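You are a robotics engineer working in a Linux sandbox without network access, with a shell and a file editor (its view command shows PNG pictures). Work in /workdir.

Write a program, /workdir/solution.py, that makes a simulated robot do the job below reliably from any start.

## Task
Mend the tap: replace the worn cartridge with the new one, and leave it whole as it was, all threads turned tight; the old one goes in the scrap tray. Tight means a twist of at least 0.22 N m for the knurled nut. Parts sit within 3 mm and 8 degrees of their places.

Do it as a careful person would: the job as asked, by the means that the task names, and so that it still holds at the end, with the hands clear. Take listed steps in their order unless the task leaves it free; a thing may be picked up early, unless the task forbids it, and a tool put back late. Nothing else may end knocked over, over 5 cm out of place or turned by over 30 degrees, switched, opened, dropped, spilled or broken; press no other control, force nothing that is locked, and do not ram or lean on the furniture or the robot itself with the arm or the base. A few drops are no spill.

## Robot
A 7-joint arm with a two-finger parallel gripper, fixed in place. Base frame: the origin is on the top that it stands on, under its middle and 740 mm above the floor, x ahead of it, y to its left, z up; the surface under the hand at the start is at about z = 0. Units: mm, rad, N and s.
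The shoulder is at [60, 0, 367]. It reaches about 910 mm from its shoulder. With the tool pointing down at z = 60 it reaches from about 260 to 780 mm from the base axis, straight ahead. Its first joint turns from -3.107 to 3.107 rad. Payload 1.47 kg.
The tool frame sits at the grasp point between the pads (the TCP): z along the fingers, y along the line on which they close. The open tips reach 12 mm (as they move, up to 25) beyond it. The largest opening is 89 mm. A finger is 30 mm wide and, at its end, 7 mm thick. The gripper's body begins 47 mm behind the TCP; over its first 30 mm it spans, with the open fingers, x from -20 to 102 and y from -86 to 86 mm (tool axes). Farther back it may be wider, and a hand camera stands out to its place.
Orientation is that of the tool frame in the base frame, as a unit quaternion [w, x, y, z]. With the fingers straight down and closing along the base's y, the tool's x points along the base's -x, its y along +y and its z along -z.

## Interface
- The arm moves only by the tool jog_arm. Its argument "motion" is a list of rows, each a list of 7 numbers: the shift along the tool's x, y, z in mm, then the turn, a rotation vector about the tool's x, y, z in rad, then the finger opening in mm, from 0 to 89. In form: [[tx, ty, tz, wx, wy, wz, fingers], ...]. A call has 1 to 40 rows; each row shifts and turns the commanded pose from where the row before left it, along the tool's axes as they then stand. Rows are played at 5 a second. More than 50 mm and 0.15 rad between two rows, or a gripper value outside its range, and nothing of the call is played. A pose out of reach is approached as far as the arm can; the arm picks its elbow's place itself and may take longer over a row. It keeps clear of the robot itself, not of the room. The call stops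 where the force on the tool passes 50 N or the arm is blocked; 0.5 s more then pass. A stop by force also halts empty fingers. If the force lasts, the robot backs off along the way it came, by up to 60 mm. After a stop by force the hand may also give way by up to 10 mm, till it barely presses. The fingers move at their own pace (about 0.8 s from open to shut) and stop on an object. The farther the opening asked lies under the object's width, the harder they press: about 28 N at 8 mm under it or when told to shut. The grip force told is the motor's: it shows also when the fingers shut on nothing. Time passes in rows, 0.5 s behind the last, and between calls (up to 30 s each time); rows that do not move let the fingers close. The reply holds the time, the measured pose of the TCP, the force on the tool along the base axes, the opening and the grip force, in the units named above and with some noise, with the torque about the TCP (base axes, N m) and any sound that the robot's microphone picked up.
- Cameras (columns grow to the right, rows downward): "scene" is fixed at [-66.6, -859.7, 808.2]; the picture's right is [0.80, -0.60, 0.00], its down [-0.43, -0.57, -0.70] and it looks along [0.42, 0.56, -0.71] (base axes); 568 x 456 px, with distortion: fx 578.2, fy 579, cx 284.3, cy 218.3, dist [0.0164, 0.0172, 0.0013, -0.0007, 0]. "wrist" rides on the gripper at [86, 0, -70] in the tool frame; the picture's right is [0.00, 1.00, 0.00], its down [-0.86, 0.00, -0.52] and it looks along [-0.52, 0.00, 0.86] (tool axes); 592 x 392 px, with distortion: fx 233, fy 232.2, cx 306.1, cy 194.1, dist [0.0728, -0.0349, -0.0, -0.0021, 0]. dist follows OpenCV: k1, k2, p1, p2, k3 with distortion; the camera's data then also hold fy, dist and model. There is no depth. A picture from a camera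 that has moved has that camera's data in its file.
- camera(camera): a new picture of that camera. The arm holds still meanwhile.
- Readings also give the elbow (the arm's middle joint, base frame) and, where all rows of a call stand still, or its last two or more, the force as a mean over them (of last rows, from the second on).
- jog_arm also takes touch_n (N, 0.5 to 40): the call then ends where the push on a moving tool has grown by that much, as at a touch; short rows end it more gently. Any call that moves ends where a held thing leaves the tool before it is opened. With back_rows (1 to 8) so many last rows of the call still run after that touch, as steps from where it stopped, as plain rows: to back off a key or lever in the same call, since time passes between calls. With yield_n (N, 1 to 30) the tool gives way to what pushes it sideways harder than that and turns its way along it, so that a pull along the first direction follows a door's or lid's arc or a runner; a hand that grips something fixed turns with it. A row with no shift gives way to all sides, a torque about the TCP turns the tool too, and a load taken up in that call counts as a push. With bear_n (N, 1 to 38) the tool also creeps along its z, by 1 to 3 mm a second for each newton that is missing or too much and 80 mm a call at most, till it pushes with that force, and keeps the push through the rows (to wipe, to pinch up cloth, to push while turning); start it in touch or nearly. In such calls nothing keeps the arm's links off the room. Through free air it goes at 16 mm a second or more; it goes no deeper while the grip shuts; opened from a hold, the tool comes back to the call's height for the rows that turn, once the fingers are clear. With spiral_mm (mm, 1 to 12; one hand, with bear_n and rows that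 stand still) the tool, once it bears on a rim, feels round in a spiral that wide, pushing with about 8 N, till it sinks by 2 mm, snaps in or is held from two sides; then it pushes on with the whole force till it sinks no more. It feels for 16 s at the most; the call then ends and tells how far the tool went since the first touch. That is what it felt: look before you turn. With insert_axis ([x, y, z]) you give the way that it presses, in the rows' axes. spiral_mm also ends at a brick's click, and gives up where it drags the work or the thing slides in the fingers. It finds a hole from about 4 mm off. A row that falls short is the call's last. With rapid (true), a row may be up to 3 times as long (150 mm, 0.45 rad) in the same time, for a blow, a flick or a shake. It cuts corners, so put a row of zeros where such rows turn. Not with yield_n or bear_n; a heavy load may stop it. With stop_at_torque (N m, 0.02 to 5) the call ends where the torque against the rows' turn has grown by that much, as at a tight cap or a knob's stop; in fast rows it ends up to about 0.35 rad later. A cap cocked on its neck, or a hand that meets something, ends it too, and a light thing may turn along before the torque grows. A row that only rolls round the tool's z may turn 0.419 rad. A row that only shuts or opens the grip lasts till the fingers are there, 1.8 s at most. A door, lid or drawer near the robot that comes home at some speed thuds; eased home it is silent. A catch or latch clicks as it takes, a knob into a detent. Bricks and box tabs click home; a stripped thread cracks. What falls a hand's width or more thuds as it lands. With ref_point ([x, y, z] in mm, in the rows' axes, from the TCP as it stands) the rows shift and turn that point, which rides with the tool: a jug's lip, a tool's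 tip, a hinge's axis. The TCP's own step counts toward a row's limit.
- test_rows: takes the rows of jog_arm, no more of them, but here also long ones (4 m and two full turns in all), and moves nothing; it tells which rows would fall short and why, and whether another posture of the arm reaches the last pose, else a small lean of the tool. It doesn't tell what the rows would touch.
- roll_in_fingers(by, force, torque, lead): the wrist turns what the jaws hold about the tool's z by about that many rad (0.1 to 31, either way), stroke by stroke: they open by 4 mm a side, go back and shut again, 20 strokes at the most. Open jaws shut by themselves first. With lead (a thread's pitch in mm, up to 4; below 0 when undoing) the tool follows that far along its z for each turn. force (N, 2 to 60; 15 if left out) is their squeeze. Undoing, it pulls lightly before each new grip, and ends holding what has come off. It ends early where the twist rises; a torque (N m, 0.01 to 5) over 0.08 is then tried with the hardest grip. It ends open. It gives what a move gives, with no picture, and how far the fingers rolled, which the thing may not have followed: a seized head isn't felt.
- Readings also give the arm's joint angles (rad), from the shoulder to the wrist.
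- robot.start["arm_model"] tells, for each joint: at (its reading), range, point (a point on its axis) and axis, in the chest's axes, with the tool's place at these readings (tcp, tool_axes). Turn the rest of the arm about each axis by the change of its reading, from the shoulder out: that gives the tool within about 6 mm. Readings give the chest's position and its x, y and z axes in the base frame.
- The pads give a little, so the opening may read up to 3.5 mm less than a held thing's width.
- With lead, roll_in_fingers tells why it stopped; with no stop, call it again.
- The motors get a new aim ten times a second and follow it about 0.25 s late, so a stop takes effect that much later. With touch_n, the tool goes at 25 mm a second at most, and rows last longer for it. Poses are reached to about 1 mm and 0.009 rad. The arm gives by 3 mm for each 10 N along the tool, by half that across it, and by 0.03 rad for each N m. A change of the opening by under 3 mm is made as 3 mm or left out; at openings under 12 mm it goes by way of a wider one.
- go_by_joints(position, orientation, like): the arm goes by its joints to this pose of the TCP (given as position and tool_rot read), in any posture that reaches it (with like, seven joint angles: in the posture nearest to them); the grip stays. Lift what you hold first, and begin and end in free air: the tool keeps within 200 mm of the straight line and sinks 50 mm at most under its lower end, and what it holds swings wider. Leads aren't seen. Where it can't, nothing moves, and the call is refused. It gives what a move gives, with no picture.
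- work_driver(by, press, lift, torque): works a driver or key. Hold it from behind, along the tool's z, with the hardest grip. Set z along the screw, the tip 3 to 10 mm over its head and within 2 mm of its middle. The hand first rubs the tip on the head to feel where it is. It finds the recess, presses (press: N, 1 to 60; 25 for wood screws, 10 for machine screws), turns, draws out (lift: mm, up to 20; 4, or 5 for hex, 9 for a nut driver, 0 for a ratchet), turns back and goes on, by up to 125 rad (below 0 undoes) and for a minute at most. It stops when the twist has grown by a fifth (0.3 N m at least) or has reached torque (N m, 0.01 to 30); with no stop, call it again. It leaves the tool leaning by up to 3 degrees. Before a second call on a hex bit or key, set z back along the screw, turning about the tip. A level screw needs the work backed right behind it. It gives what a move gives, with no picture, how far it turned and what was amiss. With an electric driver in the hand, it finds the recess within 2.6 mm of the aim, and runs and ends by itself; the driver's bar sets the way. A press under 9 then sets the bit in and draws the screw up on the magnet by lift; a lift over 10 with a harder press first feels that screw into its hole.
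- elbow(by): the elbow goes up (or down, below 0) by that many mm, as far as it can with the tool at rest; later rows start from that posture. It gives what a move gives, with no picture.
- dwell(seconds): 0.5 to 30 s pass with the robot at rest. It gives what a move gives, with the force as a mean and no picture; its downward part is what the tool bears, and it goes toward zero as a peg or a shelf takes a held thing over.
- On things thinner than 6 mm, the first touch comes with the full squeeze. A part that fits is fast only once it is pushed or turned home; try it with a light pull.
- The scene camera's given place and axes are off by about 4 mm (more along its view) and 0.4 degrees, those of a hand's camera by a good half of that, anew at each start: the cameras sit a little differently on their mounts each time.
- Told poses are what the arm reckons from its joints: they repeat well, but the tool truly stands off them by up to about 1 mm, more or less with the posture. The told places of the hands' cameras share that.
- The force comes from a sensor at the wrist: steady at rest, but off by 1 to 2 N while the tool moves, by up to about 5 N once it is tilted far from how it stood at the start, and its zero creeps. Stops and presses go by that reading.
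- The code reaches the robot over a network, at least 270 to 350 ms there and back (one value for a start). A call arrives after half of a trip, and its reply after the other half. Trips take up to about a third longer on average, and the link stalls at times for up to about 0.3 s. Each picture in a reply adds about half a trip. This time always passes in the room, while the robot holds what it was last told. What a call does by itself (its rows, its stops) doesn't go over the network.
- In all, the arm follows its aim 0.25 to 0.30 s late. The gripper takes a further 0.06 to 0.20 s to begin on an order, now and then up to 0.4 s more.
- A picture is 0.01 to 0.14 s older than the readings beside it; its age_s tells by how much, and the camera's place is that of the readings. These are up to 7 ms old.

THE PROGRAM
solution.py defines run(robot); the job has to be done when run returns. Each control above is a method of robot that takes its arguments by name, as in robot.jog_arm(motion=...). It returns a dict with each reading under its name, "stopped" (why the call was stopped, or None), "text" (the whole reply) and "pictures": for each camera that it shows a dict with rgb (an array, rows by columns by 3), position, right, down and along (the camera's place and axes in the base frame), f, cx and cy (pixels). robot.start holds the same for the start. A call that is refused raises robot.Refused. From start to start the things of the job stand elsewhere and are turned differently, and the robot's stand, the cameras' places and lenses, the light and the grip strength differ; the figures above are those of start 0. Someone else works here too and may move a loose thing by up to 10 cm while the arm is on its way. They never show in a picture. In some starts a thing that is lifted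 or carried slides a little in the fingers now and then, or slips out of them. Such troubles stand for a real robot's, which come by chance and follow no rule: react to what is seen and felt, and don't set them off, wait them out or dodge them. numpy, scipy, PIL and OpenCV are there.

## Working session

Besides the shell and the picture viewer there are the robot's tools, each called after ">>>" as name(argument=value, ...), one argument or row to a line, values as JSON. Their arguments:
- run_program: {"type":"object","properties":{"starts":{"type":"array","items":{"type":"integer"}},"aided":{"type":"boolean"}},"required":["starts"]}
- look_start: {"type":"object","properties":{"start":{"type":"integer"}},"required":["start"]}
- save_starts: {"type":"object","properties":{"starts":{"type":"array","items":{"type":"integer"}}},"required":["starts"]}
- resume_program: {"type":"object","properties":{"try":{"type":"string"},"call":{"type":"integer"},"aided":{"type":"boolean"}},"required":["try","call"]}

Start 0 reads:
t: 0.0
position: [256.0, -253.0, 359.1]
tool_rot: [0.0, 0.0, 1.0, 0.0]
contact_force: [0.0, 0.0, 0.0]
ft_torque: [0.0, 0.0, 0.0]
finger_gap: 88.7
gripper_force: 0.0
joint angles: [-1.021, -0.539, 0.091, 2.443, 0.051, 1.236, 2.183]
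elbow: [9.1, 93.0, 645.1]
chest position: [-0.0, 0.1, 367.0]
chest axes: [[1.0, -0.0002, 0.0], [0.0002, 1.0, 0.0], [0.0, 0.0, 1.0]]
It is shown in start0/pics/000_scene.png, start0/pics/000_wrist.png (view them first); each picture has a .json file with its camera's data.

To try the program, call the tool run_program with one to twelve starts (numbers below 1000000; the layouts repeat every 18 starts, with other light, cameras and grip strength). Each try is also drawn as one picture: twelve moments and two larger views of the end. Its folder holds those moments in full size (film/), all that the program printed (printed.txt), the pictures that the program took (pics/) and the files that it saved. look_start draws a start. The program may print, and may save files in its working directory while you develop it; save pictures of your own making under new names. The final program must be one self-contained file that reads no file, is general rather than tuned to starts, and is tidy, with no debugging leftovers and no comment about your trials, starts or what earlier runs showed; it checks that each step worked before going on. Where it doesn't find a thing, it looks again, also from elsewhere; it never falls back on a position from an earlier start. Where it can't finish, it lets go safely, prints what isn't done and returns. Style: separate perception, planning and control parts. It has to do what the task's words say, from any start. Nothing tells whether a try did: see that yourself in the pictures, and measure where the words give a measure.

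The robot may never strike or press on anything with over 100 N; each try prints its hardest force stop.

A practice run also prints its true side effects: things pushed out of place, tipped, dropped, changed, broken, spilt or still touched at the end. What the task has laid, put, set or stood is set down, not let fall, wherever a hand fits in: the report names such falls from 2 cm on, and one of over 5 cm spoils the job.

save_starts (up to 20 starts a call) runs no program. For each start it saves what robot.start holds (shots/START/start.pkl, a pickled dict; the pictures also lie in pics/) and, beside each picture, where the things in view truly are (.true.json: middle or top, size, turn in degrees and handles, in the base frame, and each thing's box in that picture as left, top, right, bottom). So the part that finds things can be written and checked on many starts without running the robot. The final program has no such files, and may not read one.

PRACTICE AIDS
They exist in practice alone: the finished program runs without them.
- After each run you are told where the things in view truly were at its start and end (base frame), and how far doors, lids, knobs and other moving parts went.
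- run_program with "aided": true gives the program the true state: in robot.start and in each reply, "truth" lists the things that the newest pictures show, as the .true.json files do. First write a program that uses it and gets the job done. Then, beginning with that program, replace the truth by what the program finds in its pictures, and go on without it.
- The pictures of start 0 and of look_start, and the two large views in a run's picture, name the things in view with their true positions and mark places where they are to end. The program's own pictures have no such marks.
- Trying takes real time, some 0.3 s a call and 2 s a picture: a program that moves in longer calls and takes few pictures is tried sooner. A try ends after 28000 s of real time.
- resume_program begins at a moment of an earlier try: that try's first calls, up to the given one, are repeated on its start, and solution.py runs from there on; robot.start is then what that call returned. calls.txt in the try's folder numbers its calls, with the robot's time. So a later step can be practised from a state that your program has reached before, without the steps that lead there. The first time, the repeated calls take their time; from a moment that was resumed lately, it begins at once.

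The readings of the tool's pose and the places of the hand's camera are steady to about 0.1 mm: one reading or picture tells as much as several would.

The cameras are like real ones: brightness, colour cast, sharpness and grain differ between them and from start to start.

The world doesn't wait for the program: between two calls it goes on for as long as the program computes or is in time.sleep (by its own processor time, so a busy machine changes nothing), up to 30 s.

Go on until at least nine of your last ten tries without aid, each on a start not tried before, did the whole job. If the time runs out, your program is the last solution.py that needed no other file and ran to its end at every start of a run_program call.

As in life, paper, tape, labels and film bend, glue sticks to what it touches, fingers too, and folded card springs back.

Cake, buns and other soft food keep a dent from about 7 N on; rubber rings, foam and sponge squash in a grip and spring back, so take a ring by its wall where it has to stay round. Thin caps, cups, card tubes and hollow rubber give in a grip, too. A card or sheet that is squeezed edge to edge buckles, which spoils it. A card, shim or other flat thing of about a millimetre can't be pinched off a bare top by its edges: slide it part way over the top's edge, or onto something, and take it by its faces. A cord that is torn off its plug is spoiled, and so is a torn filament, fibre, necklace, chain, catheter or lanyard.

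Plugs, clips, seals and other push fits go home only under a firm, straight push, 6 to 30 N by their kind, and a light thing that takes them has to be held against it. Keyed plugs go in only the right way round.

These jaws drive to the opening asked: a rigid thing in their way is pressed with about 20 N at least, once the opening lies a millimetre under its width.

```bash
cd /workdir && ls -laR . | head -50 && cat start0/pics/*.json && nproc && free -g && python3 --version
```

```text
.:
total 16
drwxr-xr-x  4 agent agent 4096 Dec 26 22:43 .
drwxr-xr-x 22 root  root  4096 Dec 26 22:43 ..
drwxr-xr-x  2 agent agent 4096 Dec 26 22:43 pics
drwxr-xr-x  3 agent agent 4096 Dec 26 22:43 start0

./pics:
total 8
drwxr-xr-x 2 agent agent 4096 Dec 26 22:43 .
drwxr-xr-x 4 agent agent 4096 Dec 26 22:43 ..

./start0:
total 12
drwxr-xr-x 3 agent agent 4096 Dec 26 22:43 .
drwxr-xr-x 4 agent agent 4096 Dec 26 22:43 ..
drwxr-xr-x 2 agent agent 4096 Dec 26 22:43 pics

./start0/pics:
total 636
drwxr-xr-x 2 agent agent   4096 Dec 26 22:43 .
drwxr-xr-x 3 agent agent   4096 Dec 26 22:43 ..
-rw-r--r-- 1 agent agent    273 Jan  1  1970 000_scene.json
-rw-r--r-- 1 agent agent 324153 Jan  1  1970 000_scene.png
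-rw-r--r-- 1 agent agent    267 Jan  1  1970 000_wrist.json
-rw-r--r-- 1 agent agent 304951 Jan  1  1970 000_wrist.png
{"position": [-66.6, -859.7, 808.2], "right": [0.7971, -0.6039, 0.0], "down": [-0.4305, -0.5682, -0.7013], "along": [0.4235, 0.559, -0.7128], "f": 578.2, "cx": 284.3, "cy": 218.3, "fy": 579.0, "dist": [0.0164, 0.0172, 0.0013, -0.0007, 0], "model": "radial", "age_s": 0.083}{"position": [171.2, -253.1, 429.8], "right": [0.0008, 1.0, -0.0018], "down": [0.856, 0.0002, 0.517], "along": [0.517, -0.0019, -0.856], "f": 233.0, "cx": 306.1, "cy": 194.1, "fy": 232.2, "dist": [0.0728, -0.0349, -0.0, -0.0021, 0], "model": "radial", "age_s": 0.034}2
               total        used        free      shared  buff/cache   available
Mem:               3           0           3           0           0           3
Swap:              0           0           0
Python 3.13.15
```

View /workdir/start0/pics/000_scene.png

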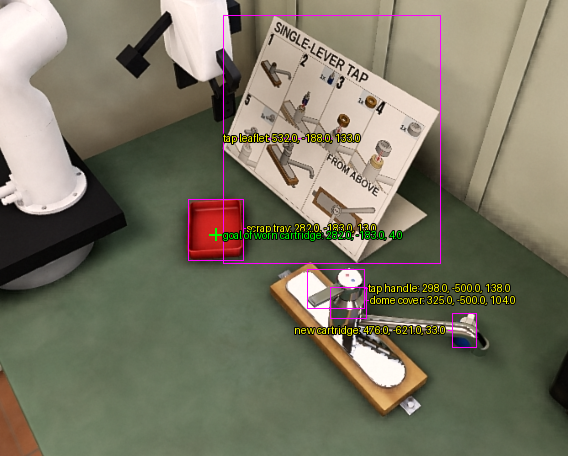

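View /workdir/start0/pics/000_wrist.png

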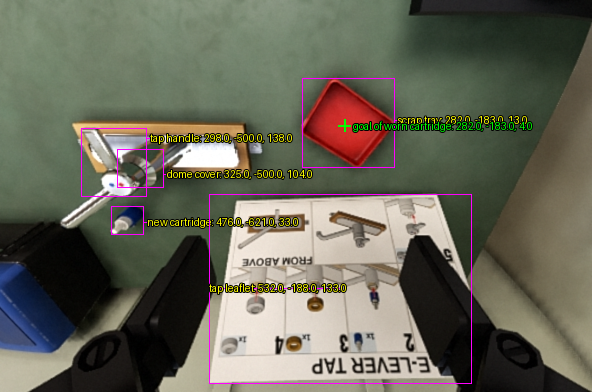

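>>> save_starts(
  starts=[0,1,2,3,4,5,6,7,8,9,10,11,12,13,14,15,16,17],
)

```text
shots/0: start.pkl, pics/000_scene.true.json, pics/000_wrist.true.json
shots/1: start.pkl, pics/000_scene.true.json, pics/000_wrist.true.json
shots/2: start.pkl, pics/000_scene.true.json, pics/000_wrist.true.json
shots/3: start.pkl, pics/000_scene.true.json, pics/000_wrist.true.json
shots/4: start.pkl, pics/000_scene.true.json, pics/000_wrist.true.json
shots/5: start.pkl, pics/000_scene.true.json, pics/000_wrist.true.json
shots/6: start.pkl, pics/000_scene.true.json, pics/000_wrist.true.json
shots/7: start.pkl, pics/000_scene.true.json, pics/000_wrist.true.json
shots/8: start.pkl, pics/000_scene.true.json, pics/000_wrist.true.json
shots/9: start.pkl, pics/000_scene.true.json, pics/000_wrist.true.json
shots/10: start.pkl, pics/000_scene.true.json, pics/000_wrist.true.json
shots/11: start.pkl, pics/000_scene.true.json, pics/000_wrist.true.json
shots/12: start.pkl, pics/000_scene.true.json, pics/000_wrist.true.json
shots/13: start.pkl, pics/000_scene.true.json, pics/000_wrist.true.json
shots/14: start.pkl, pics/000_scene.true.json, pics/000_wrist.true.json
shots/15: start.pkl, pics/000_scene.true.json, pics/000_wrist.true.json
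shots/16: start.pkl, pics/000_scene.true.json, pics/000_wrist.true.json
shots/17: start.pkl, pics/000_scene.true.json, pics/000_wrist.true.json
```

```bash
cd /workdir && ls shots/0 shots/0/pics && cat shots/0/pics/*.true.json && python3 -c "
import pickle
d=pickle.load(open('shots/0/start.pkl','rb'))
for k,v in d.items():
    if k=='pictures':
        for c,p in v.items(): print(c,{a:(b if a!='rgb' else b.shape) for a,b in p.items()})
    else: print(k,v)
"; pip list 2>/dev/null
```

```text
shots/0:
pics
start.pkl

shots/0/pics:
000_scene.json
000_scene.png
000_scene.true.json
000_wrist.json
000_wrist.png
000_wrist.true.json
{"time_s": 0.0, "things": [{"name": "new cartridge", "centre": [476.0, -621.0, 33.0], "size": [33.0, 36.0, 66.0], "yaw": 119.0, "tilt": 0, "foot_top_z": [0.0, 66.0], "box": [452, 313, 476, 347]}, {"name": "dome cover", "centre": [325.0, -500.0, 104.0], "size": [53.0, 53.0, 28.0], "yaw": -90.0, "tilt": 0, "foot_top_z": [90.0, 118.0], "box": [330, 287, 366, 318]}, {"name": "tap handle", "centre": [298.0, -500.0, 138.0], "size": [40.0, 95.0, 32.0], "yaw": -90.0, "tilt": 0, "foot_top_z": [122.0, 154.0], "box": [307, 269, 364, 308]}, {"name": "scrap", "top": [282.0, -183.0, 4.0], "size": [124.0, 94.0], "yaw": -122.0}, {"name": "scrap tray", "centre": [282.0, -183.0, 13.0], "size": [130.0, 100.0, 25.0], "yaw": -122.0, "tilt": 0, "foot_top_z": [0.0, 25.0], "box": [188, 199, 243, 260]}, {"name": "tap leaflet", "centre": [532.0, -188.0, 133.0], "size": [420.0, 193.0, 265.0], "yaw": -88.0, "tilt": 0, "foot_top_z": [0.0, 265.0], "box": [223, 15, 440, 263]}]}{"time_s": 0.0, "things": [{"name": "new cartridge", "centre": [476.0, -621.0, 33.0], "size": [33.0, 36.0, 66.0], "yaw": 119.0, "tilt": 0, "foot_top_z": [0.0, 66.0], "box": [111, 206, 143, 234]}, {"name":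 "dome cover", "centre": [325.0, -500.0, 104.0], "size": [53.0, 53.0, 28.0], "yaw": -90.0, "tilt": 0, "foot_top_z": [90.0, 118.0], "box": [117, 149, 163, 187]}, {"name": "tap handle", "centre": [298.0, -500.0, 138.0], "size": [40.0, 95.0, 32.0], "yaw": -90.0, "tilt": 0, "foot_top_z": [122.0, 154.0], "box": [81, 128, 146, 196]}, {"name": "scrap", "top": [282.0, -183.0, 4.0], "size": [124.0, 94.0], "yaw": -122.0}, {"name": "scrap tray", "centre": [282.0, -183.0, 13.0], "size": [130.0, 100.0, 25.0], "yaw": -122.0, "tilt": 0, "foot_top_z": [0.0, 25.0], "box": [302, 78, 394, 167]}, {"name": "tap leaflet", "centre": [532.0, -188.0, 133.0], "size": [420.0, 193.0, 265.0], "yaw": -88.0, "tilt": 0, "foot_top_z": [0.0, 265.0], "box": [209, 194, 471, 383]}]}stopped None
text t: 0.0
position: [256.0, -253.0, 359.1]
tool_rot: [0.0, 0.0, 1.0, 0.0]
contact_force: [0.0, 0.0, 0.0]
ft_torque: [0.0, 0.0, 0.0]
finger_gap: 88.7
gripper_force: 0.0
joint angles: [-1.021, -0.539, 0.091, 2.443, 0.051, 1.236, 2.183]
elbow: [9.1, 93.0, 645.1]
chest position: [-0.0, 0.1, 367.0]
chest axes: [[1.0, -0.0002, 0.0], [0.0002, 1.0, 0.0], [0.0, 0.0, 1.0]]
t 0.0
position [256.0, -253.0, 359.1]
tool_rot [0.0, 0.0, 1.0, 0.0]
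contact_force [0.0, 0.0, 0.0]
ft_torque [0.0, 0.0, 0.0]
finger_gap 88.7
gripper_force 0.0
joint angles [-1.021, -0.539, 0.091, 2.443, 0.051, 1.236, 2.183]
elbow [9.1, 93.0, 645.1]
chest position [-0.0, 0.1, 367.0]
chest axes [[1.0, -0.0002, 0.0], [0.0002, 1.0, 0.0], [0.0, 0.0, 1.0]]
scene {'position': array([ -66.6, -859.7,  808.2]), 'right': array([ 0.7971, -0.6039,  0.    ]), 'down': array([-0.4305, -0.5682, -0.7013]), 'along': array([ 0.4235,  0.559 , -0.7128]), 'f': 578.2, 'cx': 284.3, 'cy': 218.3, 'fy': 579.0, 'dist': array([ 0.0164,  0.0172,  0.0013, -0.0007,  0.    ]), 'model': 'radial', 'age_s': 0.083, 'rgb': (456, 568, 3)}
wrist {'position': array([ 171.2, -253.1,  429.8]), 'right': array([ 8.0e-04,  1.0e+00, -1.8e-03]), 'down': array([8.56e-01, 2.00e-04, 5.17e-01]), 'along': array([ 0.517 , -0.0019, -0.856 ]), 'f': 233.0, 'cx': 306.1, 'cy': 194.1, 'fy': 232.2, 'dist': array([ 0.0728, -0.0349, -0.    , -0.0021,  0.    ]), 'model': 'radial', 'age_s': 0.034, 'rgb': (392, 592, 3)}
arm_model {'at': [-1.02102, -0.54, 0.09146, 2.44364, 0.04992, 1.23639, 2.18271], 'range': [[-3.05433, 3.05433], [-2.02458, 2.05949], [-3.05433, 3.05433], [-0.05236, 3.15905], [-3.05433, 3.05433], [-1.65806, 3.10669], [-3.05433, 3.05433]], 'point': [[60.0, 0.0, 0.0], [60.0, 0.0, 0.0], [-18.7, 128.4, 251.3], [8.8, 92.7, 278.2], [212.4, -190.7, 239.0], [212.4, -190.7, 239.0], [256.1, -252.9, 142.0]], 'axis': [[0.0, 0.0, 1.0], [0.8526, 0.5226, 0.0], [-0.2687, 0.4384, 0.8577], [0.8081, 0.5871, -0.0469], [0.5427, -0.7732, -0.3281], [0.8185, 0.5745, 0.0001], [0.0002, -0.0001, -1.0]], 'slides': [False, False, False, False, False, False, False], 'tcp': [256.1, -252.9, -7.8], 'tool_axes': [[-1.0, 0.0, -0.0002], [0.0, 1.0, -0.0001], [0.0002, -0.0001, -1.0]]}
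```

```bash
cd /workdir && python3 -c "
import json,pickle
for s in range(18):
    d=pickle.load(open(f'shots/{s}/start.pkl','rb'))
    print('---',s,d['position'],d['tool_rot'],d['joint angles'], 'scene',d['pictures']['scene']['position'],d['pictures']['scene']['rgb'].shape,d['pictures']['scene']['f'],'wrist',d['pictures']['wrist']['rgb'].shape,d['pictures']['wrist']['f'],d['pictures']['wrist']['position'])
    seen={}
    for c in ('scene','wrist'):
        for t in json.load(open(f'shots/{s}/pics/000_{c}.true.json'))['things']:
            seen.setdefault(t['name'],[t,[]])[1].append(c)
    for n,(t,cs) in seen.items():
        print('  ',n,t.get('centre',t.get('top')),t['size'],t['yaw'],t.get('foot_top_z'),cs)
"
python3 -c "
from PIL import Image
for c in ('scene','wrist'):
  for k in range(2):
    ims=[Image.open(f'shots/{s}/pics/000_{c}.png') for s in range(k*9,k*9+9)]
    W=max(i.width for i in ims);H=max(i.height for i in ims)
    o=Image.new('RGB',(W*3,H*3))
    for j,i in enumerate(ims): o.paste(i,((j%3)*W,(j//3)*H))
    o.save(f'/tmp/m_{c}{k}.png')
"; python3 -c "import cv2,scipy,numpy;print(cv2.__version__,scipy.__version__,numpy.__version__)"
```

```text
--- 0 [256.0, -253.0, 359.1] [0.0, 0.0, 1.0, 0.0] [-1.021, -0.539, 0.091, 2.443, 0.051, 1.236, 2.183] scene [ -66.6 -859.7  808.2] (456, 568, 3) 578.2 wrist (392, 592, 3) 233.0 [ 171.2 -253.1  429.8]
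   new cartridge [476.0, -621.0, 33.0] [33.0, 36.0, 66.0] 119.0 [0.0, 66.0] ['scene', 'wrist']
   dome cover [325.0, -500.0, 104.0] [53.0, 53.0, 28.0] -90.0 [90.0, 118.0] ['scene', 'wrist']
   tap handle [298.0, -500.0, 138.0] [40.0, 95.0, 32.0] -90.0 [122.0, 154.0] ['scene', 'wrist']
   scrap [282.0, -183.0, 4.0] [124.0, 94.0] -122.0 None ['scene', 'wrist']
   scrap tray [282.0, -183.0, 13.0] [130.0, 100.0, 25.0] -122.0 [0.0, 25.0] ['scene', 'wrist']
   tap leaflet [532.0, -188.0, 133.0] [420.0, 193.0, 265.0] -88.0 [0.0, 265.0] ['scene', 'wrist']
--- 1 [421.7, -191.5, 342.0] [0.001, 0.001, 1.0, -0.002] [-1.012, -0.241, 0.487, 2.22, 0.12, 1.134, 2.555] scene [904.  -40.6 591. ] (456, 568, 3) 523.3 wrist (392, 592, 3) 233.0 [ 336.9 -191.6  412.3]
   new cartridge [47.0, -221.0, 33.0] [33.0, 36.0, 66.0] -10.0 [0.0, 66.0] ['scene', 'wrist']
   dome cover [200.0, -325.0, 104.0] [53.0, 53.0, 28.0] 180.0 [90.0, 118.0] ['scene', 'wrist']
   tap handle [200.0, -298.0, 138.0] [40.0, 95.0, 32.0] 180.0 [122.0, 154.0] ['scene', 'wrist']
   scrap [375.0, -216.0, 4.0] [124.0, 94.0] 146.0 None ['scene', 'wrist']
   scrap tray [375.0, -216.0, 13.0] [130.0, 100.0, 25.0] 146.0 [0.0, 25.0] ['scene', 'wrist']
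   tap leaflet [293.0, -514.0, 133.0] [420.0, 193.0, 265.0] -177.0 [0.0, 265.0] ['scene', 'wrist']
--- 2 [368.0, 133.7, 387.2] [0.0, 0.0, 1.0, 0.0] [1.096, -0.586, -0.539, 2.316, -0.297, 1.353, -2.443] scene [ 384.2 1015.4  779.4] (456, 568, 3) 565.9 wrist (392, 592, 3) 233.0 [282.7 134.6 457.8]
   new cartridge [366.0, 421.0, 33.0] [33.0, 36.0, 66.0] -74.0 [0.0, 66.0] ['scene', 'wrist']
   dome cover [442.0, 265.0, 104.0] [53.0, 53.0, 28.0] -135.0 [90.0, 118.0] ['scene', 'wrist']
   tap handle [423.0, 285.0, 138.0] [40.0, 95.0, 32.0] -135.0 [122.0, 154.0] ['scene', 'wrist']
   scrap [560.0, 487.0, 4.0] [124.0, 94.0] -163.0 None ['scene', 'wrist']
   tap leaflet [649.0, 236.0, 133.0] [420.0, 193.0, 265.0] -131.0 [0.0, 265.0] ['scene', 'wrist']
4.12.0 1.16.1 2.3.5Traceback (most recent call last):
  File "<string>", line 11, in <module>
    print('  ',n,t.get('centre',t.get('top')),t['size'],t['yaw'],t.get('foot_top_z'),cs)
                                              ~^^^^^^^^
KeyError: 'size'
```

View /tmp/m_scene0.png

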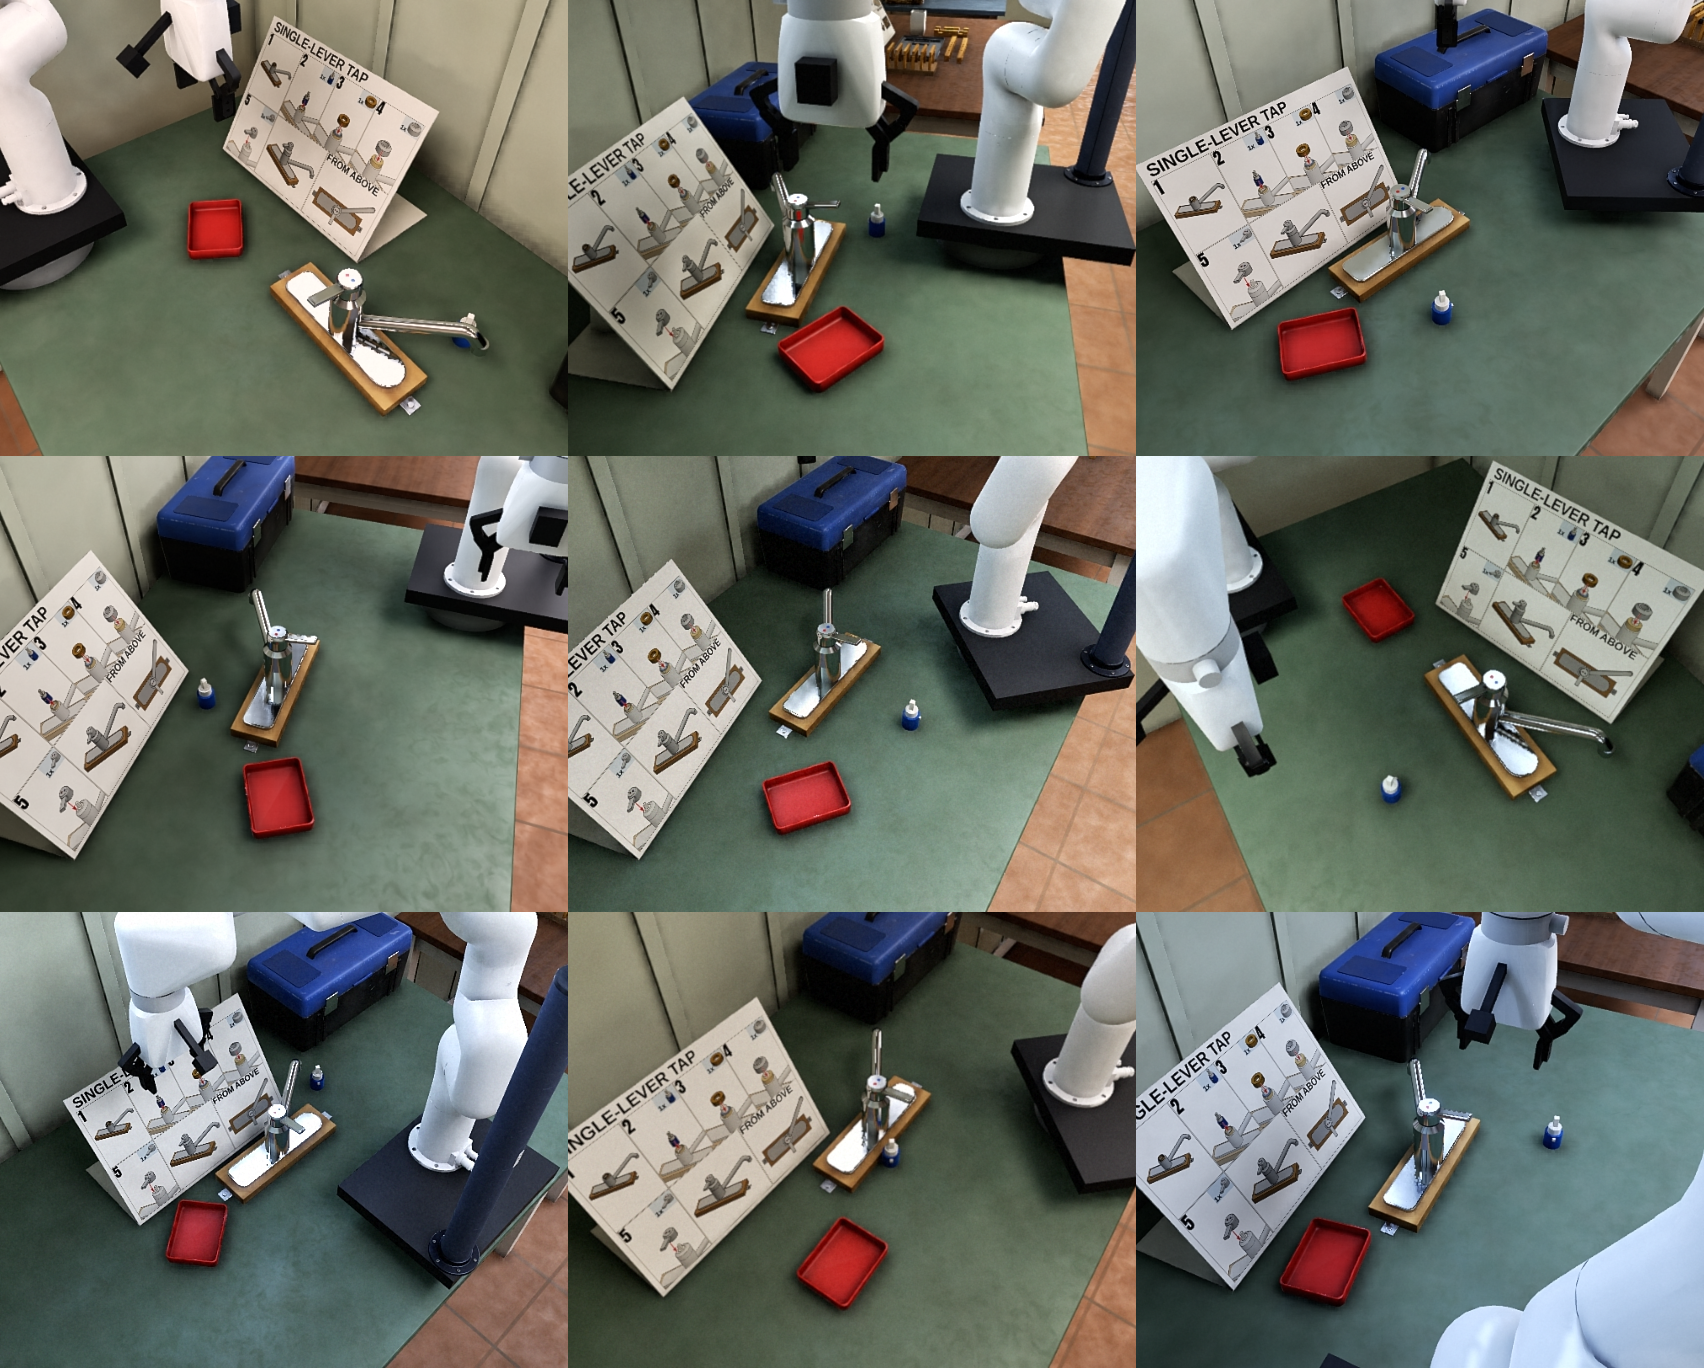

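View /tmp/m_scene1.png

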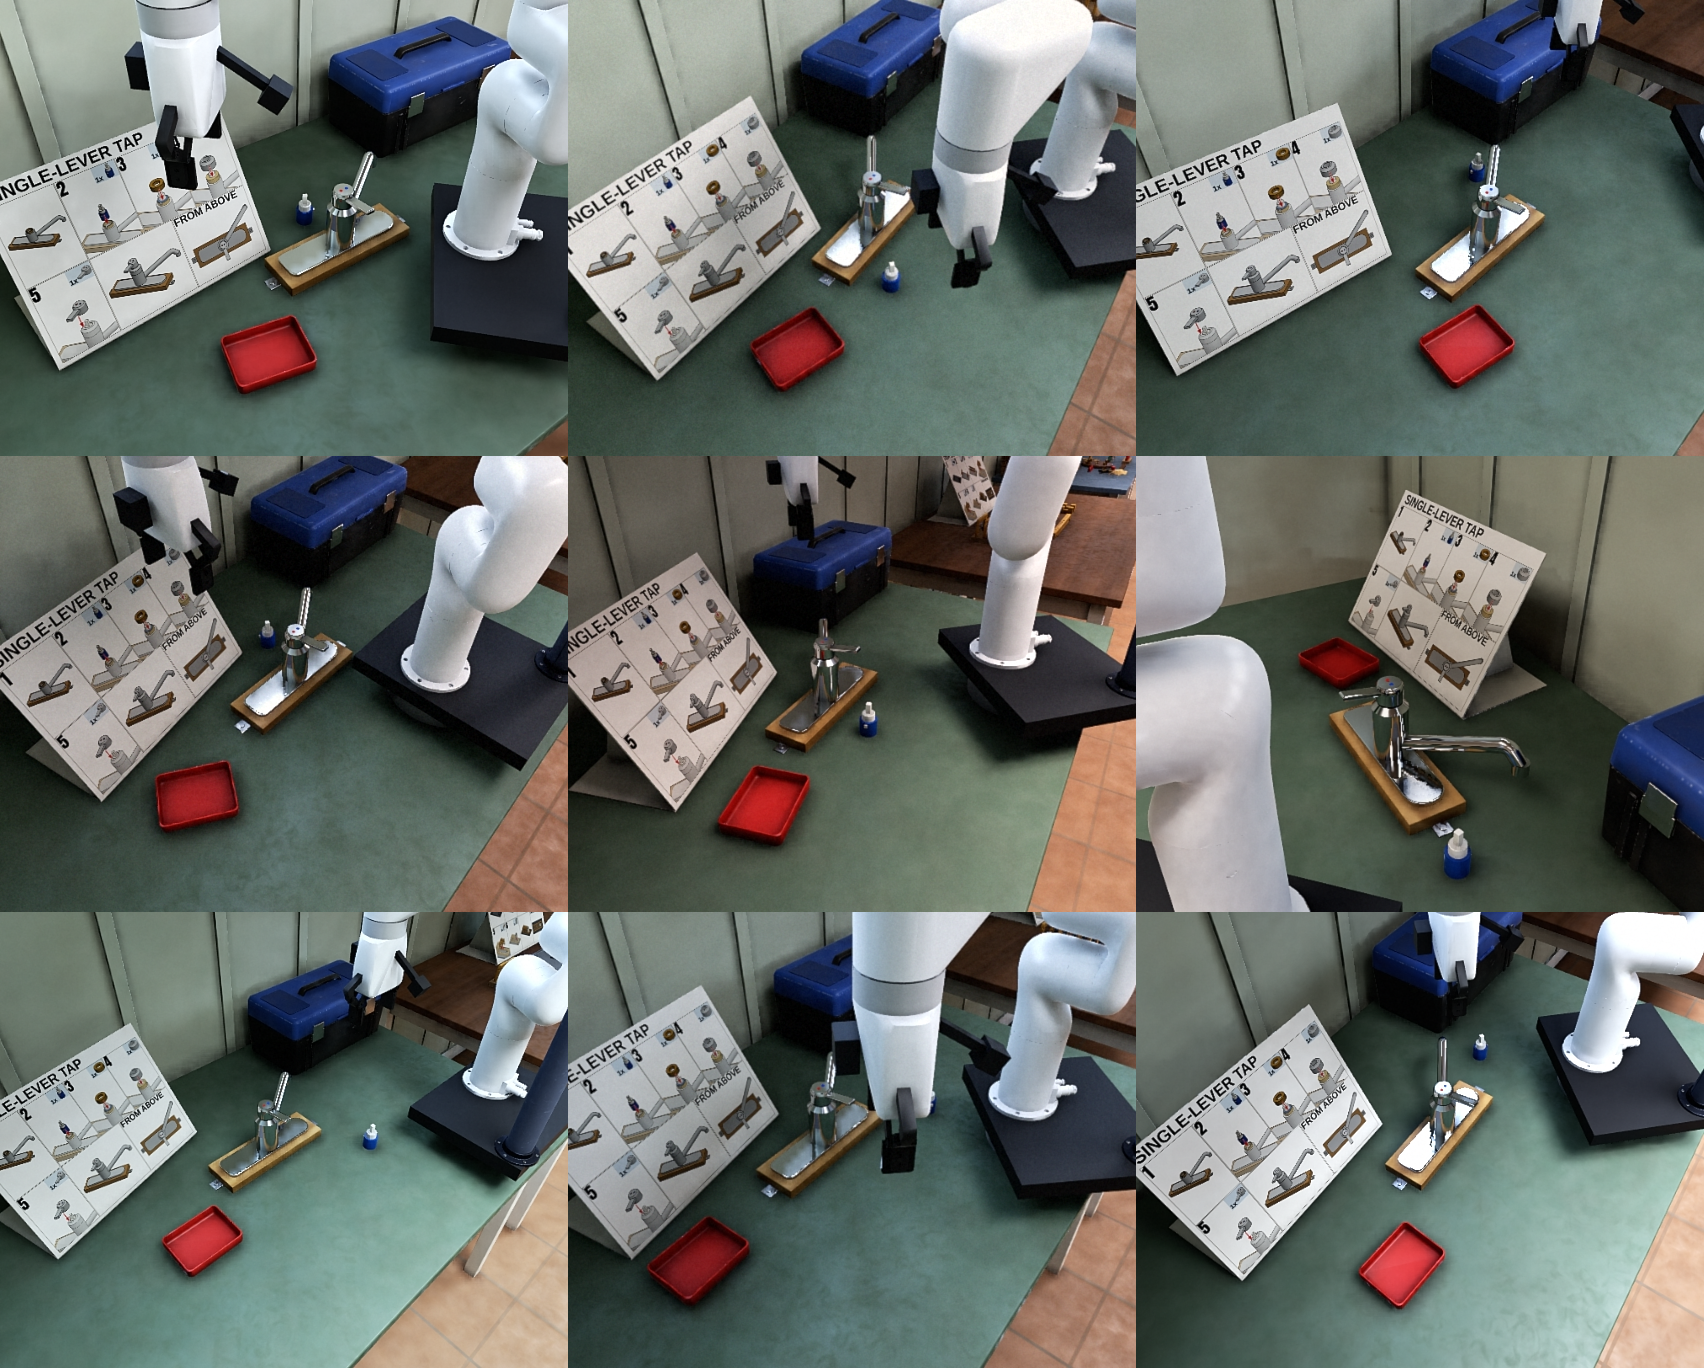

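```bash
cd /workdir && python3 -c "
import json,pickle
for s in range(18):
    d=pickle.load(open(f'shots/{s}/start.pkl','rb'))
    print('---',s,d['position'],d['tool_rot'],d['joint angles'], 'scene',d['pictures']['scene']['position'],d['pictures']['scene']['f'],'wrist',d['pictures']['wrist']['f'],d['pictures']['wrist']['cx'],d['pictures']['wrist']['cy'])
    seen={}
    for c in ('scene','wrist'):
        for t in json.load(open(f'shots/{s}/pics/000_{c}.true.json'))['things']:
            seen.setdefault(t['name'],[t,[]])[1].append(c[0])
    print('  ',' | '.join(f\"{n} {[int(a) for a in t.get('centre',t.get('top',[]))]} {t.get('yaw')} {''.join(cs)}\" for n,(t,cs) in seen.items() if n!='scrap'))
print(open('shots/2/pics/000_scene.true.json').read())
"

```

```text
--- 0 [256.0, -253.0, 359.1] [0.0, 0.0, 1.0, 0.0] [-1.021, -0.539, 0.091, 2.443, 0.051, 1.236, 2.183] scene [ -66.6 -859.7  808.2] 578.2 wrist 233.0 306.1 194.1
   new cartridge [476, -621, 33] 119.0 sw | dome cover [325, -500, 104] -90.0 sw | tap handle [298, -500, 138] -90.0 sw | scrap tray [282, -183, 13] -122.0 sw | tap leaflet [532, -188, 133] -88.0 sw
--- 1 [421.7, -191.5, 342.0] [0.001, 0.001, 1.0, -0.002] [-1.012, -0.241, 0.487, 2.22, 0.12, 1.134, 2.555] scene [904.  -40.6 591. ] 523.3 wrist 233.0 306.1 194.1
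   new cartridge [47, -221, 33] -10.0 sw | dome cover [200, -325, 104] 180.0 sw | tap handle [200, -298, 138] 180.0 sw | scrap tray [375, -216, 13] 146.0 sw | tap leaflet [293, -514, 133] -177.0 sw
--- 2 [368.0, 133.7, 387.2] [0.0, 0.0, 1.0, 0.0] [1.096, -0.586, -0.539, 2.316, -0.297, 1.353, -2.443] scene [ 384.2 1015.4  779.4] 565.9 wrist 233.0 306.1 194.1
   new cartridge [366, 421, 33] -74.0 sw | dome cover [442, 265, 104] -135.0 sw | tap handle [423, 285, 138] -135.0 sw | tap leaflet [649, 236, 133] -131.0 sw | tool box lid [318, -247, 167] None sw
--- 3 [410.0, 34.8, 363.7] [0.002, 0.0, 1.0, -0.001] [1.388, -0.89, -0.939, 2.295, -0.682, 1.496, -2.405] scene [1095.7  -71.9  818.4] 548.9 wrist 233.0 306.1 194.1
   new cartridge [480, -446, 33] -35.0 sw | dome cover [400, -325, 104] 180.0 sw | tap handle [400, -298, 138] 180.0 sw
--- 4 [406.8, -168.3, 423.6] [0.001, 0.0, 1.0, -0.001] [-0.77, -0.333, 0.267, 2.087, 0.087, 1.375, 2.609] scene [536.1 818.7 831.4] 560.5 wrist 233.0 306.1 194.1
   new cartridge [272, 160, 33] -128.0 sw | dome cover [407, 18, 104] -135.0 sw | tap handle [387, 37, 138] -135.0 sw | tool box lid [282, -494, 167] None sw
--- 5 [-38.9, -505.7, 351.9] [0.0, 0.0, 1.0, 0.0] [-1.7, 0.136, -0.068, 1.805, 0.01, 1.201, 1.372] scene [ -22.5 -862.7  891.9] 558.4 wrist 233.0 306.1 194.1
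   new cartridge [117, -524, 33] 123.0 sw | dome cover [325, -500, 104] -90.0 sw | tap handle [298, -500, 138] -90.0 sw
--- 6 [361.0, 393.5, 389.0] [0.0, 0.0, 1.0, 0.0] [0.798, 0.056, 0.126, 1.796, -0.007, 1.288, -2.218] scene [-256.9  751.9 1131.9] 630.1 wrist 233.0 306.1 194.1
   new cartridge [405, -6, 33] -123.0 sw | dome cover [325, 200, 104] -90.0 sw | tap handle [298, 200, 138] -90.0 sw | tap leaflet [486, 315, 133] -89.0 sw | scrap tray [290, 452, 13] -51.0 sw
--- 7 [343.4, -204.3, 414.2] [0.0, -0.002, 1.0, -0.001] [-0.719, -0.443, 0.075, 2.217, 0.031, 1.367, 2.482] scene [593.  645.6 884.5] 561.4 wrist 233.0 306.1 194.1
   new cartridge [425, 54, 33] 172.0 sw | dome cover [442, -18, 104] -135.0 sw | tap handle [423, 2, 138] -135.0 sw | tool box lid [318, -530, 167] None sw
--- 8 [473.3, 140.8, 356.2] [0.0, 0.0, 1.0, 0.0] [1.756, -0.492, -1.223, 2.072, -0.482, 1.285, -2.421] scene [-123.3  -29.8  784.7] 595.7 wrist 233.0 306.1 194.1
   new cartridge [706, 92, 33] -73.0 sw | dome cover [550, 275, 104] 0.0 sw | tap handle [550, 248, 138] 0.0 sw | scrap tray [297, 328, 13] 9.0 sw
--- 9 [450.5, 279.4, 418.6] [0.001, 0.0, 1.0, 0.0] [0.503, 0.002, 0.119, 1.777, -0.002, 1.363, -2.52] scene [251.2 800.7 804.4] 597.1 wrist 233.0 306.1 194.1
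   new cartridge [377, -91, 33] -75.0 sw | dome cover [301, -18, 104] -135.0 sw | tap handle [281, 2, 138] -135.0 sw | tap leaflet [636, 108, 133] -130.0 sw | scrap tray [382, 246, 13] -147.0 sw
--- 10 [413.6, 316.4, 318.6] [0.0, -0.001, 1.0, 0.0] [0.63, 0.026, 0.099, 2.035, -0.003, 1.08, -2.41] scene [607.1 723.8 810.2] 538.6 wrist 233.0 306.1 194.1
   new cartridge [433, 123, 33] 1.0 sw | dome cover [442, -18, 104] -135.0 sw | tap handle [423, 2, 138] -135.0 sw | scrap tray [618, 232, 13] -154.0 sw
--- 11 [460.5, 73.0, 339.2] [0.0, 0.0, 1.0, 0.0] [1.56, -0.66, -1.141, 2.194, -0.614, 1.314, -2.449] scene [731.9 981.4 882.1] 611.8 wrist 233.0 306.1 194.1
   new cartridge [578, -9, 33] 134.0 sw | dome cover [583, 195, 104] -135.0 sw | tap handle [564, 214, 138] -135.0 sw | tool box lid [459, -317, 167] None sw
--- 12 [415.8, -247.4, 394.2] [0.0, 0.0, 1.0, 0.0] [-0.735, -0.155, 0.119, 2.014, 0.019, 1.281, 2.519] scene [730.3 224.9 791. ] 501.9 wrist 233.0 306.1 194.1
   new cartridge [153, -348, 33] 54.0 sw | dome cover [200, -225, 104] 180.0 sw | tap handle [200, -198, 138] 180.0 sw | tap leaflet [437, -421, 133] -169.0 sw | scrap tray [511, -171, 13] 147.0 sw
--- 13 [413.2, -209.0, 321.9] [0.0, 0.0, 1.0, -0.001] [-0.675, -0.192, 0.134, 2.26, 0.028, 1.072, 2.585] scene [577.  775.7 595.6] 515.3 wrist 233.0 306.1 194.1
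   new cartridge [350, 50, 33] 148.0 sw | dome cover [407, -53, 104] -135.0 sw | tap handle [387, -34, 138] -135.0 sw | tap leaflet [672, -69, 133] -120.0 sw | tool box lid [282, -565, 167] None sw
--- 14 [394.9, 359.7, 350.8] [0.001, -0.001, 1.0, 0.0] [0.709, 0.058, 0.115, 1.906, -0.007, 1.178, -2.316] scene [-233.4 -252.9  617.2] 608.1 wrist 233.0 306.1 194.1
   new cartridge [278, -158, 33] 60.0 sw | dome cover [442, -18, 104] -135.0 sw | tap handle [423, 2, 138] -135.0 sw
--- 15 [215.4, 316.3, 356.2] [0.001, -0.001, 1.0, -0.001] [0.997, -0.421, 0.105, 2.363, 0.042, 1.197, -2.066] scene [-284.1 1017.2  813.2] 471.5 wrist 233.0 306.1 194.1
   new cartridge [177, 298, 33] 72.0 sw | dome cover [325, 500, 104] -90.0 sw | tap handle [298, 500, 138] -90.0 sw
--- 16 [388.9, 366.0, 371.4] [-0.001, 0.0, 1.0, 0.001] [0.712, 0.052, 0.129, 1.854, -0.005, 1.237, -2.299] scene [472.4 776.7 737.8] 540.5 wrist 233.0 306.1 194.1
   new cartridge [210, -112, 33] -170.0 sw | dome cover [442, -18, 104] -135.0 sw | tap handle [423, 2, 138] -135.0 sw
--- 17 [399.2, 72.1, 366.5] [0.0, 0.0, 1.0, 0.0] [1.229, -0.691, -0.799, 2.325, -0.485, 1.365, -2.477] scene [566.  746.4 901. ] 523.6 wrist 233.0 306.1 194.1
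   new cartridge [267, -130, 33] -71.0 sw | dome cover [407, 88, 104] -135.0 sw | tap handle [387, 108, 138] -135.0 sw | tap leaflet [742, 127, 133] -133.0 sw
{"time_s": 0.0, "things": [{"name": "new cartridge", "centre": [366.0, 421.0, 33.0], "size": [33.0, 36.0, 66.0], "yaw": -74.0, "tilt": 0, "foot_top_z": [0.0, 66.0], "box": [295, 291, 317, 325]}, {"name": "dome cover", "centre": [442.0, 265.0, 104.0], "size": [53.0, 53.0, 28.0], "yaw": -135.0, "tilt": 0, "foot_top_z": [90.0, 118.0], "box": [250, 202, 280, 226]}, {"name": "tap handle", "centre": [423.0, 285.0, 138.0], "size": [40.0, 95.0, 32.0], "yaw": -135.0, "tilt": 0, "foot_top_z": [122.0, 154.0], "box": [253, 184, 297, 214]}, {"name": "scrap", "top": [560.0, 487.0, 4.0], "size": [124.0, 94.0], "yaw": -163.0}, {"name": "tap leaflet", "centre": [649.0, 236.0, 133.0], "size": [420.0, 193.0, 265.0], "yaw": -131.0, "tilt": 0, "foot_top_z": [0.0, 265.0], "box": [-3, 66, 262, 330]}, {"name": "tool box lid", "centre": [318.0, -247.0, 167.0], "handles": [[243.0, -172.0, 131.0]], "moves": "turns", "axis": [0.71, 0.71, 0.0], "pivot": [393.0, -322.0, 125.0], "now": -0.0, "shut_open": [0.0, 105.0], "box": [239, 9, 412, 109]}]}
```

```bash
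mkdir -p /workdir/dev && cd /workdir && cat > dev/base.py <<'EOF'
import numpy as np, cv2, pickle
from scipy.spatial.transform import Rotation as Rot

CAM_IN_TOOL = np.array([86., 0., -70.])
def quat_to_R(q): return Rot.from_quat([q[1], q[2], q[3], q[0]]).as_matrix()
def R_to_quat(R):
    x, y, z, w = Rot.from_matrix(R).as_quat(); return [float(w), float(x), float(y), float(z)]
def down(yaw):
    """tool pointing down, tool x pointing along heading yaw (rad)"""
    c, s = np.cos(yaw), np.sin(yaw)
    return np.array([[c, s, 0], [s, -c, 0], [0, 0, -1.]])
def cam_pose(eye, target, right=None):
    """tool pose for which the wrist camera stands at eye and looks at target"""
    eye = np.array(eye, float); a = np.array(target, float) - eye; a /= np.linalg.norm(a)
    if right is None: right = np.cross(a, [0, 0, -1.])*-1
    r = np.array(right, float); r -= a * (r @ a); r /= np.linalg.norm(r)
    d = np.cross(a, r)
    C = np.column_stack([r, d, a])
    Ct = np.column_stack([[0, 1, 0], [-0.856, 0, -0.517], [-0.517, 0, 0.856]])
    R = C @ Ct.T
    R = Rot.from_matrix(R).as_matrix()
    return eye - R @ CAM_IN_TOOL, R

class Arm:
    def __init__(s, robot):
        s.r = robot; s.take(robot.start); s.gap = 89. if s.last['finger_gap']>85 else s.last['finger_gap']; s.n=0
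    def take(s, rep):
        s.last = rep
        if 'position' in rep:
            s.p = np.array(rep['position'], float); s.R = quat_to_R(rep['tool_rot'])
            s.q = rep.get('joint angles')
        return rep
    def rows(s, p, R, gap, step=40., turn=0.14, p0=None, R0=None):
        p0 = s.p if p0 is None else p0; R0 = s.R if R0 is None else R0
        w = Rot.from_matrix(R0.T @ R).as_rotvec()
        n = int(max(1, np.ceil(np.linalg.norm(p - p0) / step), np.ceil(np.linalg.norm(w) / turn)))
        out = []; Rk = R0
        for k in range(n):
            out.append([*map(float, Rk.T @ (p - p0) / n), *map(float, w / n), float(gap)])
            Rk = Rk @ Rot.from_rotvec(w / n).as_matrix()
        return out
    def jog(s, rows, **kw):
        return s.take(s.r.jog_arm(motion=rows, **kw))
    def move(s, p, R=None, gap=None, step=40., turn=0.14, **kw):
        if gap is not None: s.gap = gap
        R = s.R if R is None else R
        rows = s.rows(np.array(p, float), R, s.gap, step, turn)
        for i in range(0, len(rows), 40):
            rep = s.jog(rows[i:i + 40], **kw)
            if rep['stopped']: break
        return rep
    def grip(s, gap):
        s.gap = gap
        return s.jog([[0, 0, 0, 0, 0, 0, gap]])
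    def shot(s, name, cam='wrist'):
        rep = s.r.camera(camera=cam)
        pic = rep['pictures'][cam]
        d = dict(pic); d['tcp'] = s.p.copy(); d['R'] = s.R.copy(); d['truth'] = rep.get('truth'); d['gap']=s.last.get('finger_gap')
        pickle.dump(d, open(f'{name}.pkl', 'wb'))
        return pic
    def show(s, tag):
        l = s.last
        print(tag, 't', l['t'], 'p', l['position'], 'q', l['tool_rot'], 'F', l['contact_force'], 'T', l['ft_torque'], 'gap', l['finger_gap'], l['gripper_force'], 'j', l['joint angles'], 'stop', l['stopped'])
EOF
cat > dev/e1.py <<'EOF'
def run(robot):
    a = Arm(robot)
    print(robot.start.get('truth'))
    T = {t['name']: t for t in robot.start['truth']}
    c = np.array(T['dome cover']['centre'])
    # leaflet
    for i,(eye,tgt) in enumerate([((330,-100,300),(500,-100,170)),((330,-280,300),(500,-280,170)),((300,-190,230),(480,-190,90))]):
        p,R = cam_pose(eye,tgt,right=(0,1,0))
        rep=a.move(p,R); a.show('leaf'); 
        if i==0: print(rep['text']); print(rep.keys(), rep['pictures'].keys())
        a.shot(f'leaf{i}')
    a.move([300,-400,350],down(np.pi))
    for i,z in enumerate([260,200,175]):
        a.move([c[0],c[1],z],down(np.pi)); a.show('top'); a.shot(f'top{i}')
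    a.move([c[0],c[1],250],down(np.pi))
    a.move([c[0],c[1],250],down(np.pi/2)); a.show('side')
    a.move([c[0],c[1],180],down(np.pi/2)); a.shot('side0')
    a.move([c[0],c[1]+90,180],down(np.pi/2)); 
    a.move([c[0],c[1]+90,110],down(np.pi/2)); a.show('side'); a.shot('side1')
    a.move([c[0],c[1]+90,250],down(np.pi/2)); 
    n=np.array(T['new cartridge']['centre'])
    a.move([n[0],n[1],250],down(np.pi)); a.shot('cart0')
    a.move([n[0],n[1],160],down(np.pi)); a.shot('cart1')
EOF
cat dev/base.py dev/e1.py > solution.py
```

```text
(no output)
```

>>> run_program(
  starts=[0],
  aided=true,
)

```text
start 0: the program ran to its end; ended at 37 s after 25 calls; force stops 0; side effects: none; picture: runs/002_start0/film.png
truly, at the start (base frame, mm): new cartridge middle [476.0, -621.0, 33.0], turned 119.0 degrees; dome cover middle [325.0, -500.0, 104.0], turned -90.0 degrees; tap handle middle [298.0, -500.0, 138.0], turned -90.0 degrees; scrap top [282.0, -183.0, 4.0], turned -122.0 degrees; scrap tray middle [282.0, -183.0, 13.0], turned -122.0 degrees; tap leaflet middle [532.0, -188.0, 133.0], turned -88.0 degrees
truly, at the end (base frame, mm): new cartridge middle [476.0, -621.0, 33.0], turned 119.0 degrees; dome cover middle [325.0, -500.0, 104.0], turned -90.0 degrees; tap handle middle [298.0, -500.0, 138.0], turned -90.0 degrees; scrap top [282.0, -183.0, 4.0], turned -122.0 degrees; tool box lid middle [599.0, -950.0, 167.0], turned to -0.0 degrees (shut 0.0, open 105.0); tool box middle [600.0, -950.0, 62.0], turned -90.0 degrees; tap leaflet middle [532.0, -188.0, 133.0], turned -88.0 degrees
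truly, parts that move: tool box lid turns from 0 (shut) to 105 (open) degrees: -0 at the start, -0 to -0 on the way, -0 at the end
.0]}, {'name': 'scrap', 'top': [282.0, -183.0, 4.0], 'size': [124.0, 94.0], 'yaw': -122.0}, {'name': 'scrap tray', 'centre': [282.0, -183.0, 13.0], 'size': [130.0, 100.0, 25.0], 'yaw': -122.0, 'tilt': 0, 'foot_top_z': [0.0, 25.0]}, {'name': 'tap leaflet', 'centre': [532.0, -188.0, 133.0], 'size': [420.0, 193.0, 265.0], 'yaw': -88.0, 'tilt': 0, 'foot_top_z': [0.0, 265.0]}]
leaf t 2.2 p [435.8, -99.5, 266.9] q [0.185, 0.001, 0.983, -0.002] F [0.9, 0.1, 1.2] T [-0.01, 0.17, 0.0] gap 88.7 0.1 j [-0.672, -0.429, 0.419, 2.73, 0.555, 0.504, 2.438] stop None
t: 2.2
position: [435.8, -99.5, 266.9]
tool_rot: [0.185, 0.001, 0.983, -0.002]
contact_force: [0.9, 0.1, 1.2]
ft_torque: [-0.01, 0.17, 0.0]
finger_gap: 88.7
gripper_force: 0.1
joint angles: [-0.672, -0.429, 0.419, 2.73, 0.555, 0.504, 2.438]
elbow: [12.1, 64.9, 653.0]
joints allow a turn about the tool's z of: [1.047, -6.283]
chest position: [-0.0, 0.1, 367.0]
chest axes: [[1.0, 0.0, 0.0], [0.0, 1.0, 0.0], [0.0, 0.0, 1.0]]
dict_keys(['stopped', 'text', 't', 'position', 'tool_rot', 'contact_force', 'ft_torque', 'finger_gap', 'gripper_force', 'joint angles', 'elbow', "joints allow a turn about the tool's z of", 'chest position', 'chest axes', 'truth', 'pictures']) dict_keys([])
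leaf t 5.4 p [436.7, -279.7, 265.1] q [0.186, 0.0, 0.983, 0.0] F [0.9, -0.3, 1.2] T [0.03, 0.19, 0.02] gap 88.7 0.0 j [-0.84, -0.079, 0.136, 2.414, 0.476, 0.565, 2.066] stop None
leaf t 8.3 p [405.0, -190.9, 195.7] q [0.185, 0.0, 0.983, 0.002] F [0.9, -0.1, 1.3] T [0.02, 0.2, 0.0] gap 88.7 0.1 j [-0.696, -0.143, 0.202, 2.723, 0.74, 0.305, 1.967] stop None
top t 13.9 p [325.9, -499.4, 260.6] q [0.0, 0.002, 1.0, 0.001] F [-0.2, -0.2, 0.1] T [0.03, -0.02, 0.0] gap 88.7 0.1 j [-1.11, 0.379, 0.031, 1.74, -0.012, 1.023, 2.072] stop None
top t 16.5 p [323.7, -500.8, 198.6] q [0.0, 0.002, 1.0, 0.001] F [0.1, 0.0, -0.1] T [-0.01, 0.0, 0.0] gap 88.7 0.1 j [-1.1, 0.463, 0.016, 1.803, -0.007, 0.876, 2.063] stop None
top t 18.2 p [325.6, -499.7, 175.5] q [0.0, -0.003, 1.0, 0.001] F [-0.1, 0.1, 0.2] T [-0.01, -0.02, 0.0] gap 88.7 0.2 j [-1.093, 0.501, 0.01, 1.819, -0.007, 0.824, 2.058] stop None
side t 23.5 p [327.0, -500.2, 250.5] q [-0.002, 0.706, 0.708, 0.0] F [0.5, 0.5, -0.7] T [-0.07, 0.07, -0.01] gap 88.7 0.0 j [-0.108, 0.946, -1.37, 1.676, 0.949, 1.351, 3.063] stop None
side t 28.5 p [324.9, -409.9, 110.0] q [-0.002, 0.707, 0.708, 0.0] F [0.0, 0.0, 0.0] T [0.0, 0.0, -0.01] gap 88.7 0.0 j [0.12, 1.019, -1.223, 2.073, 1.185, 1.04, 2.965] stop None
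```

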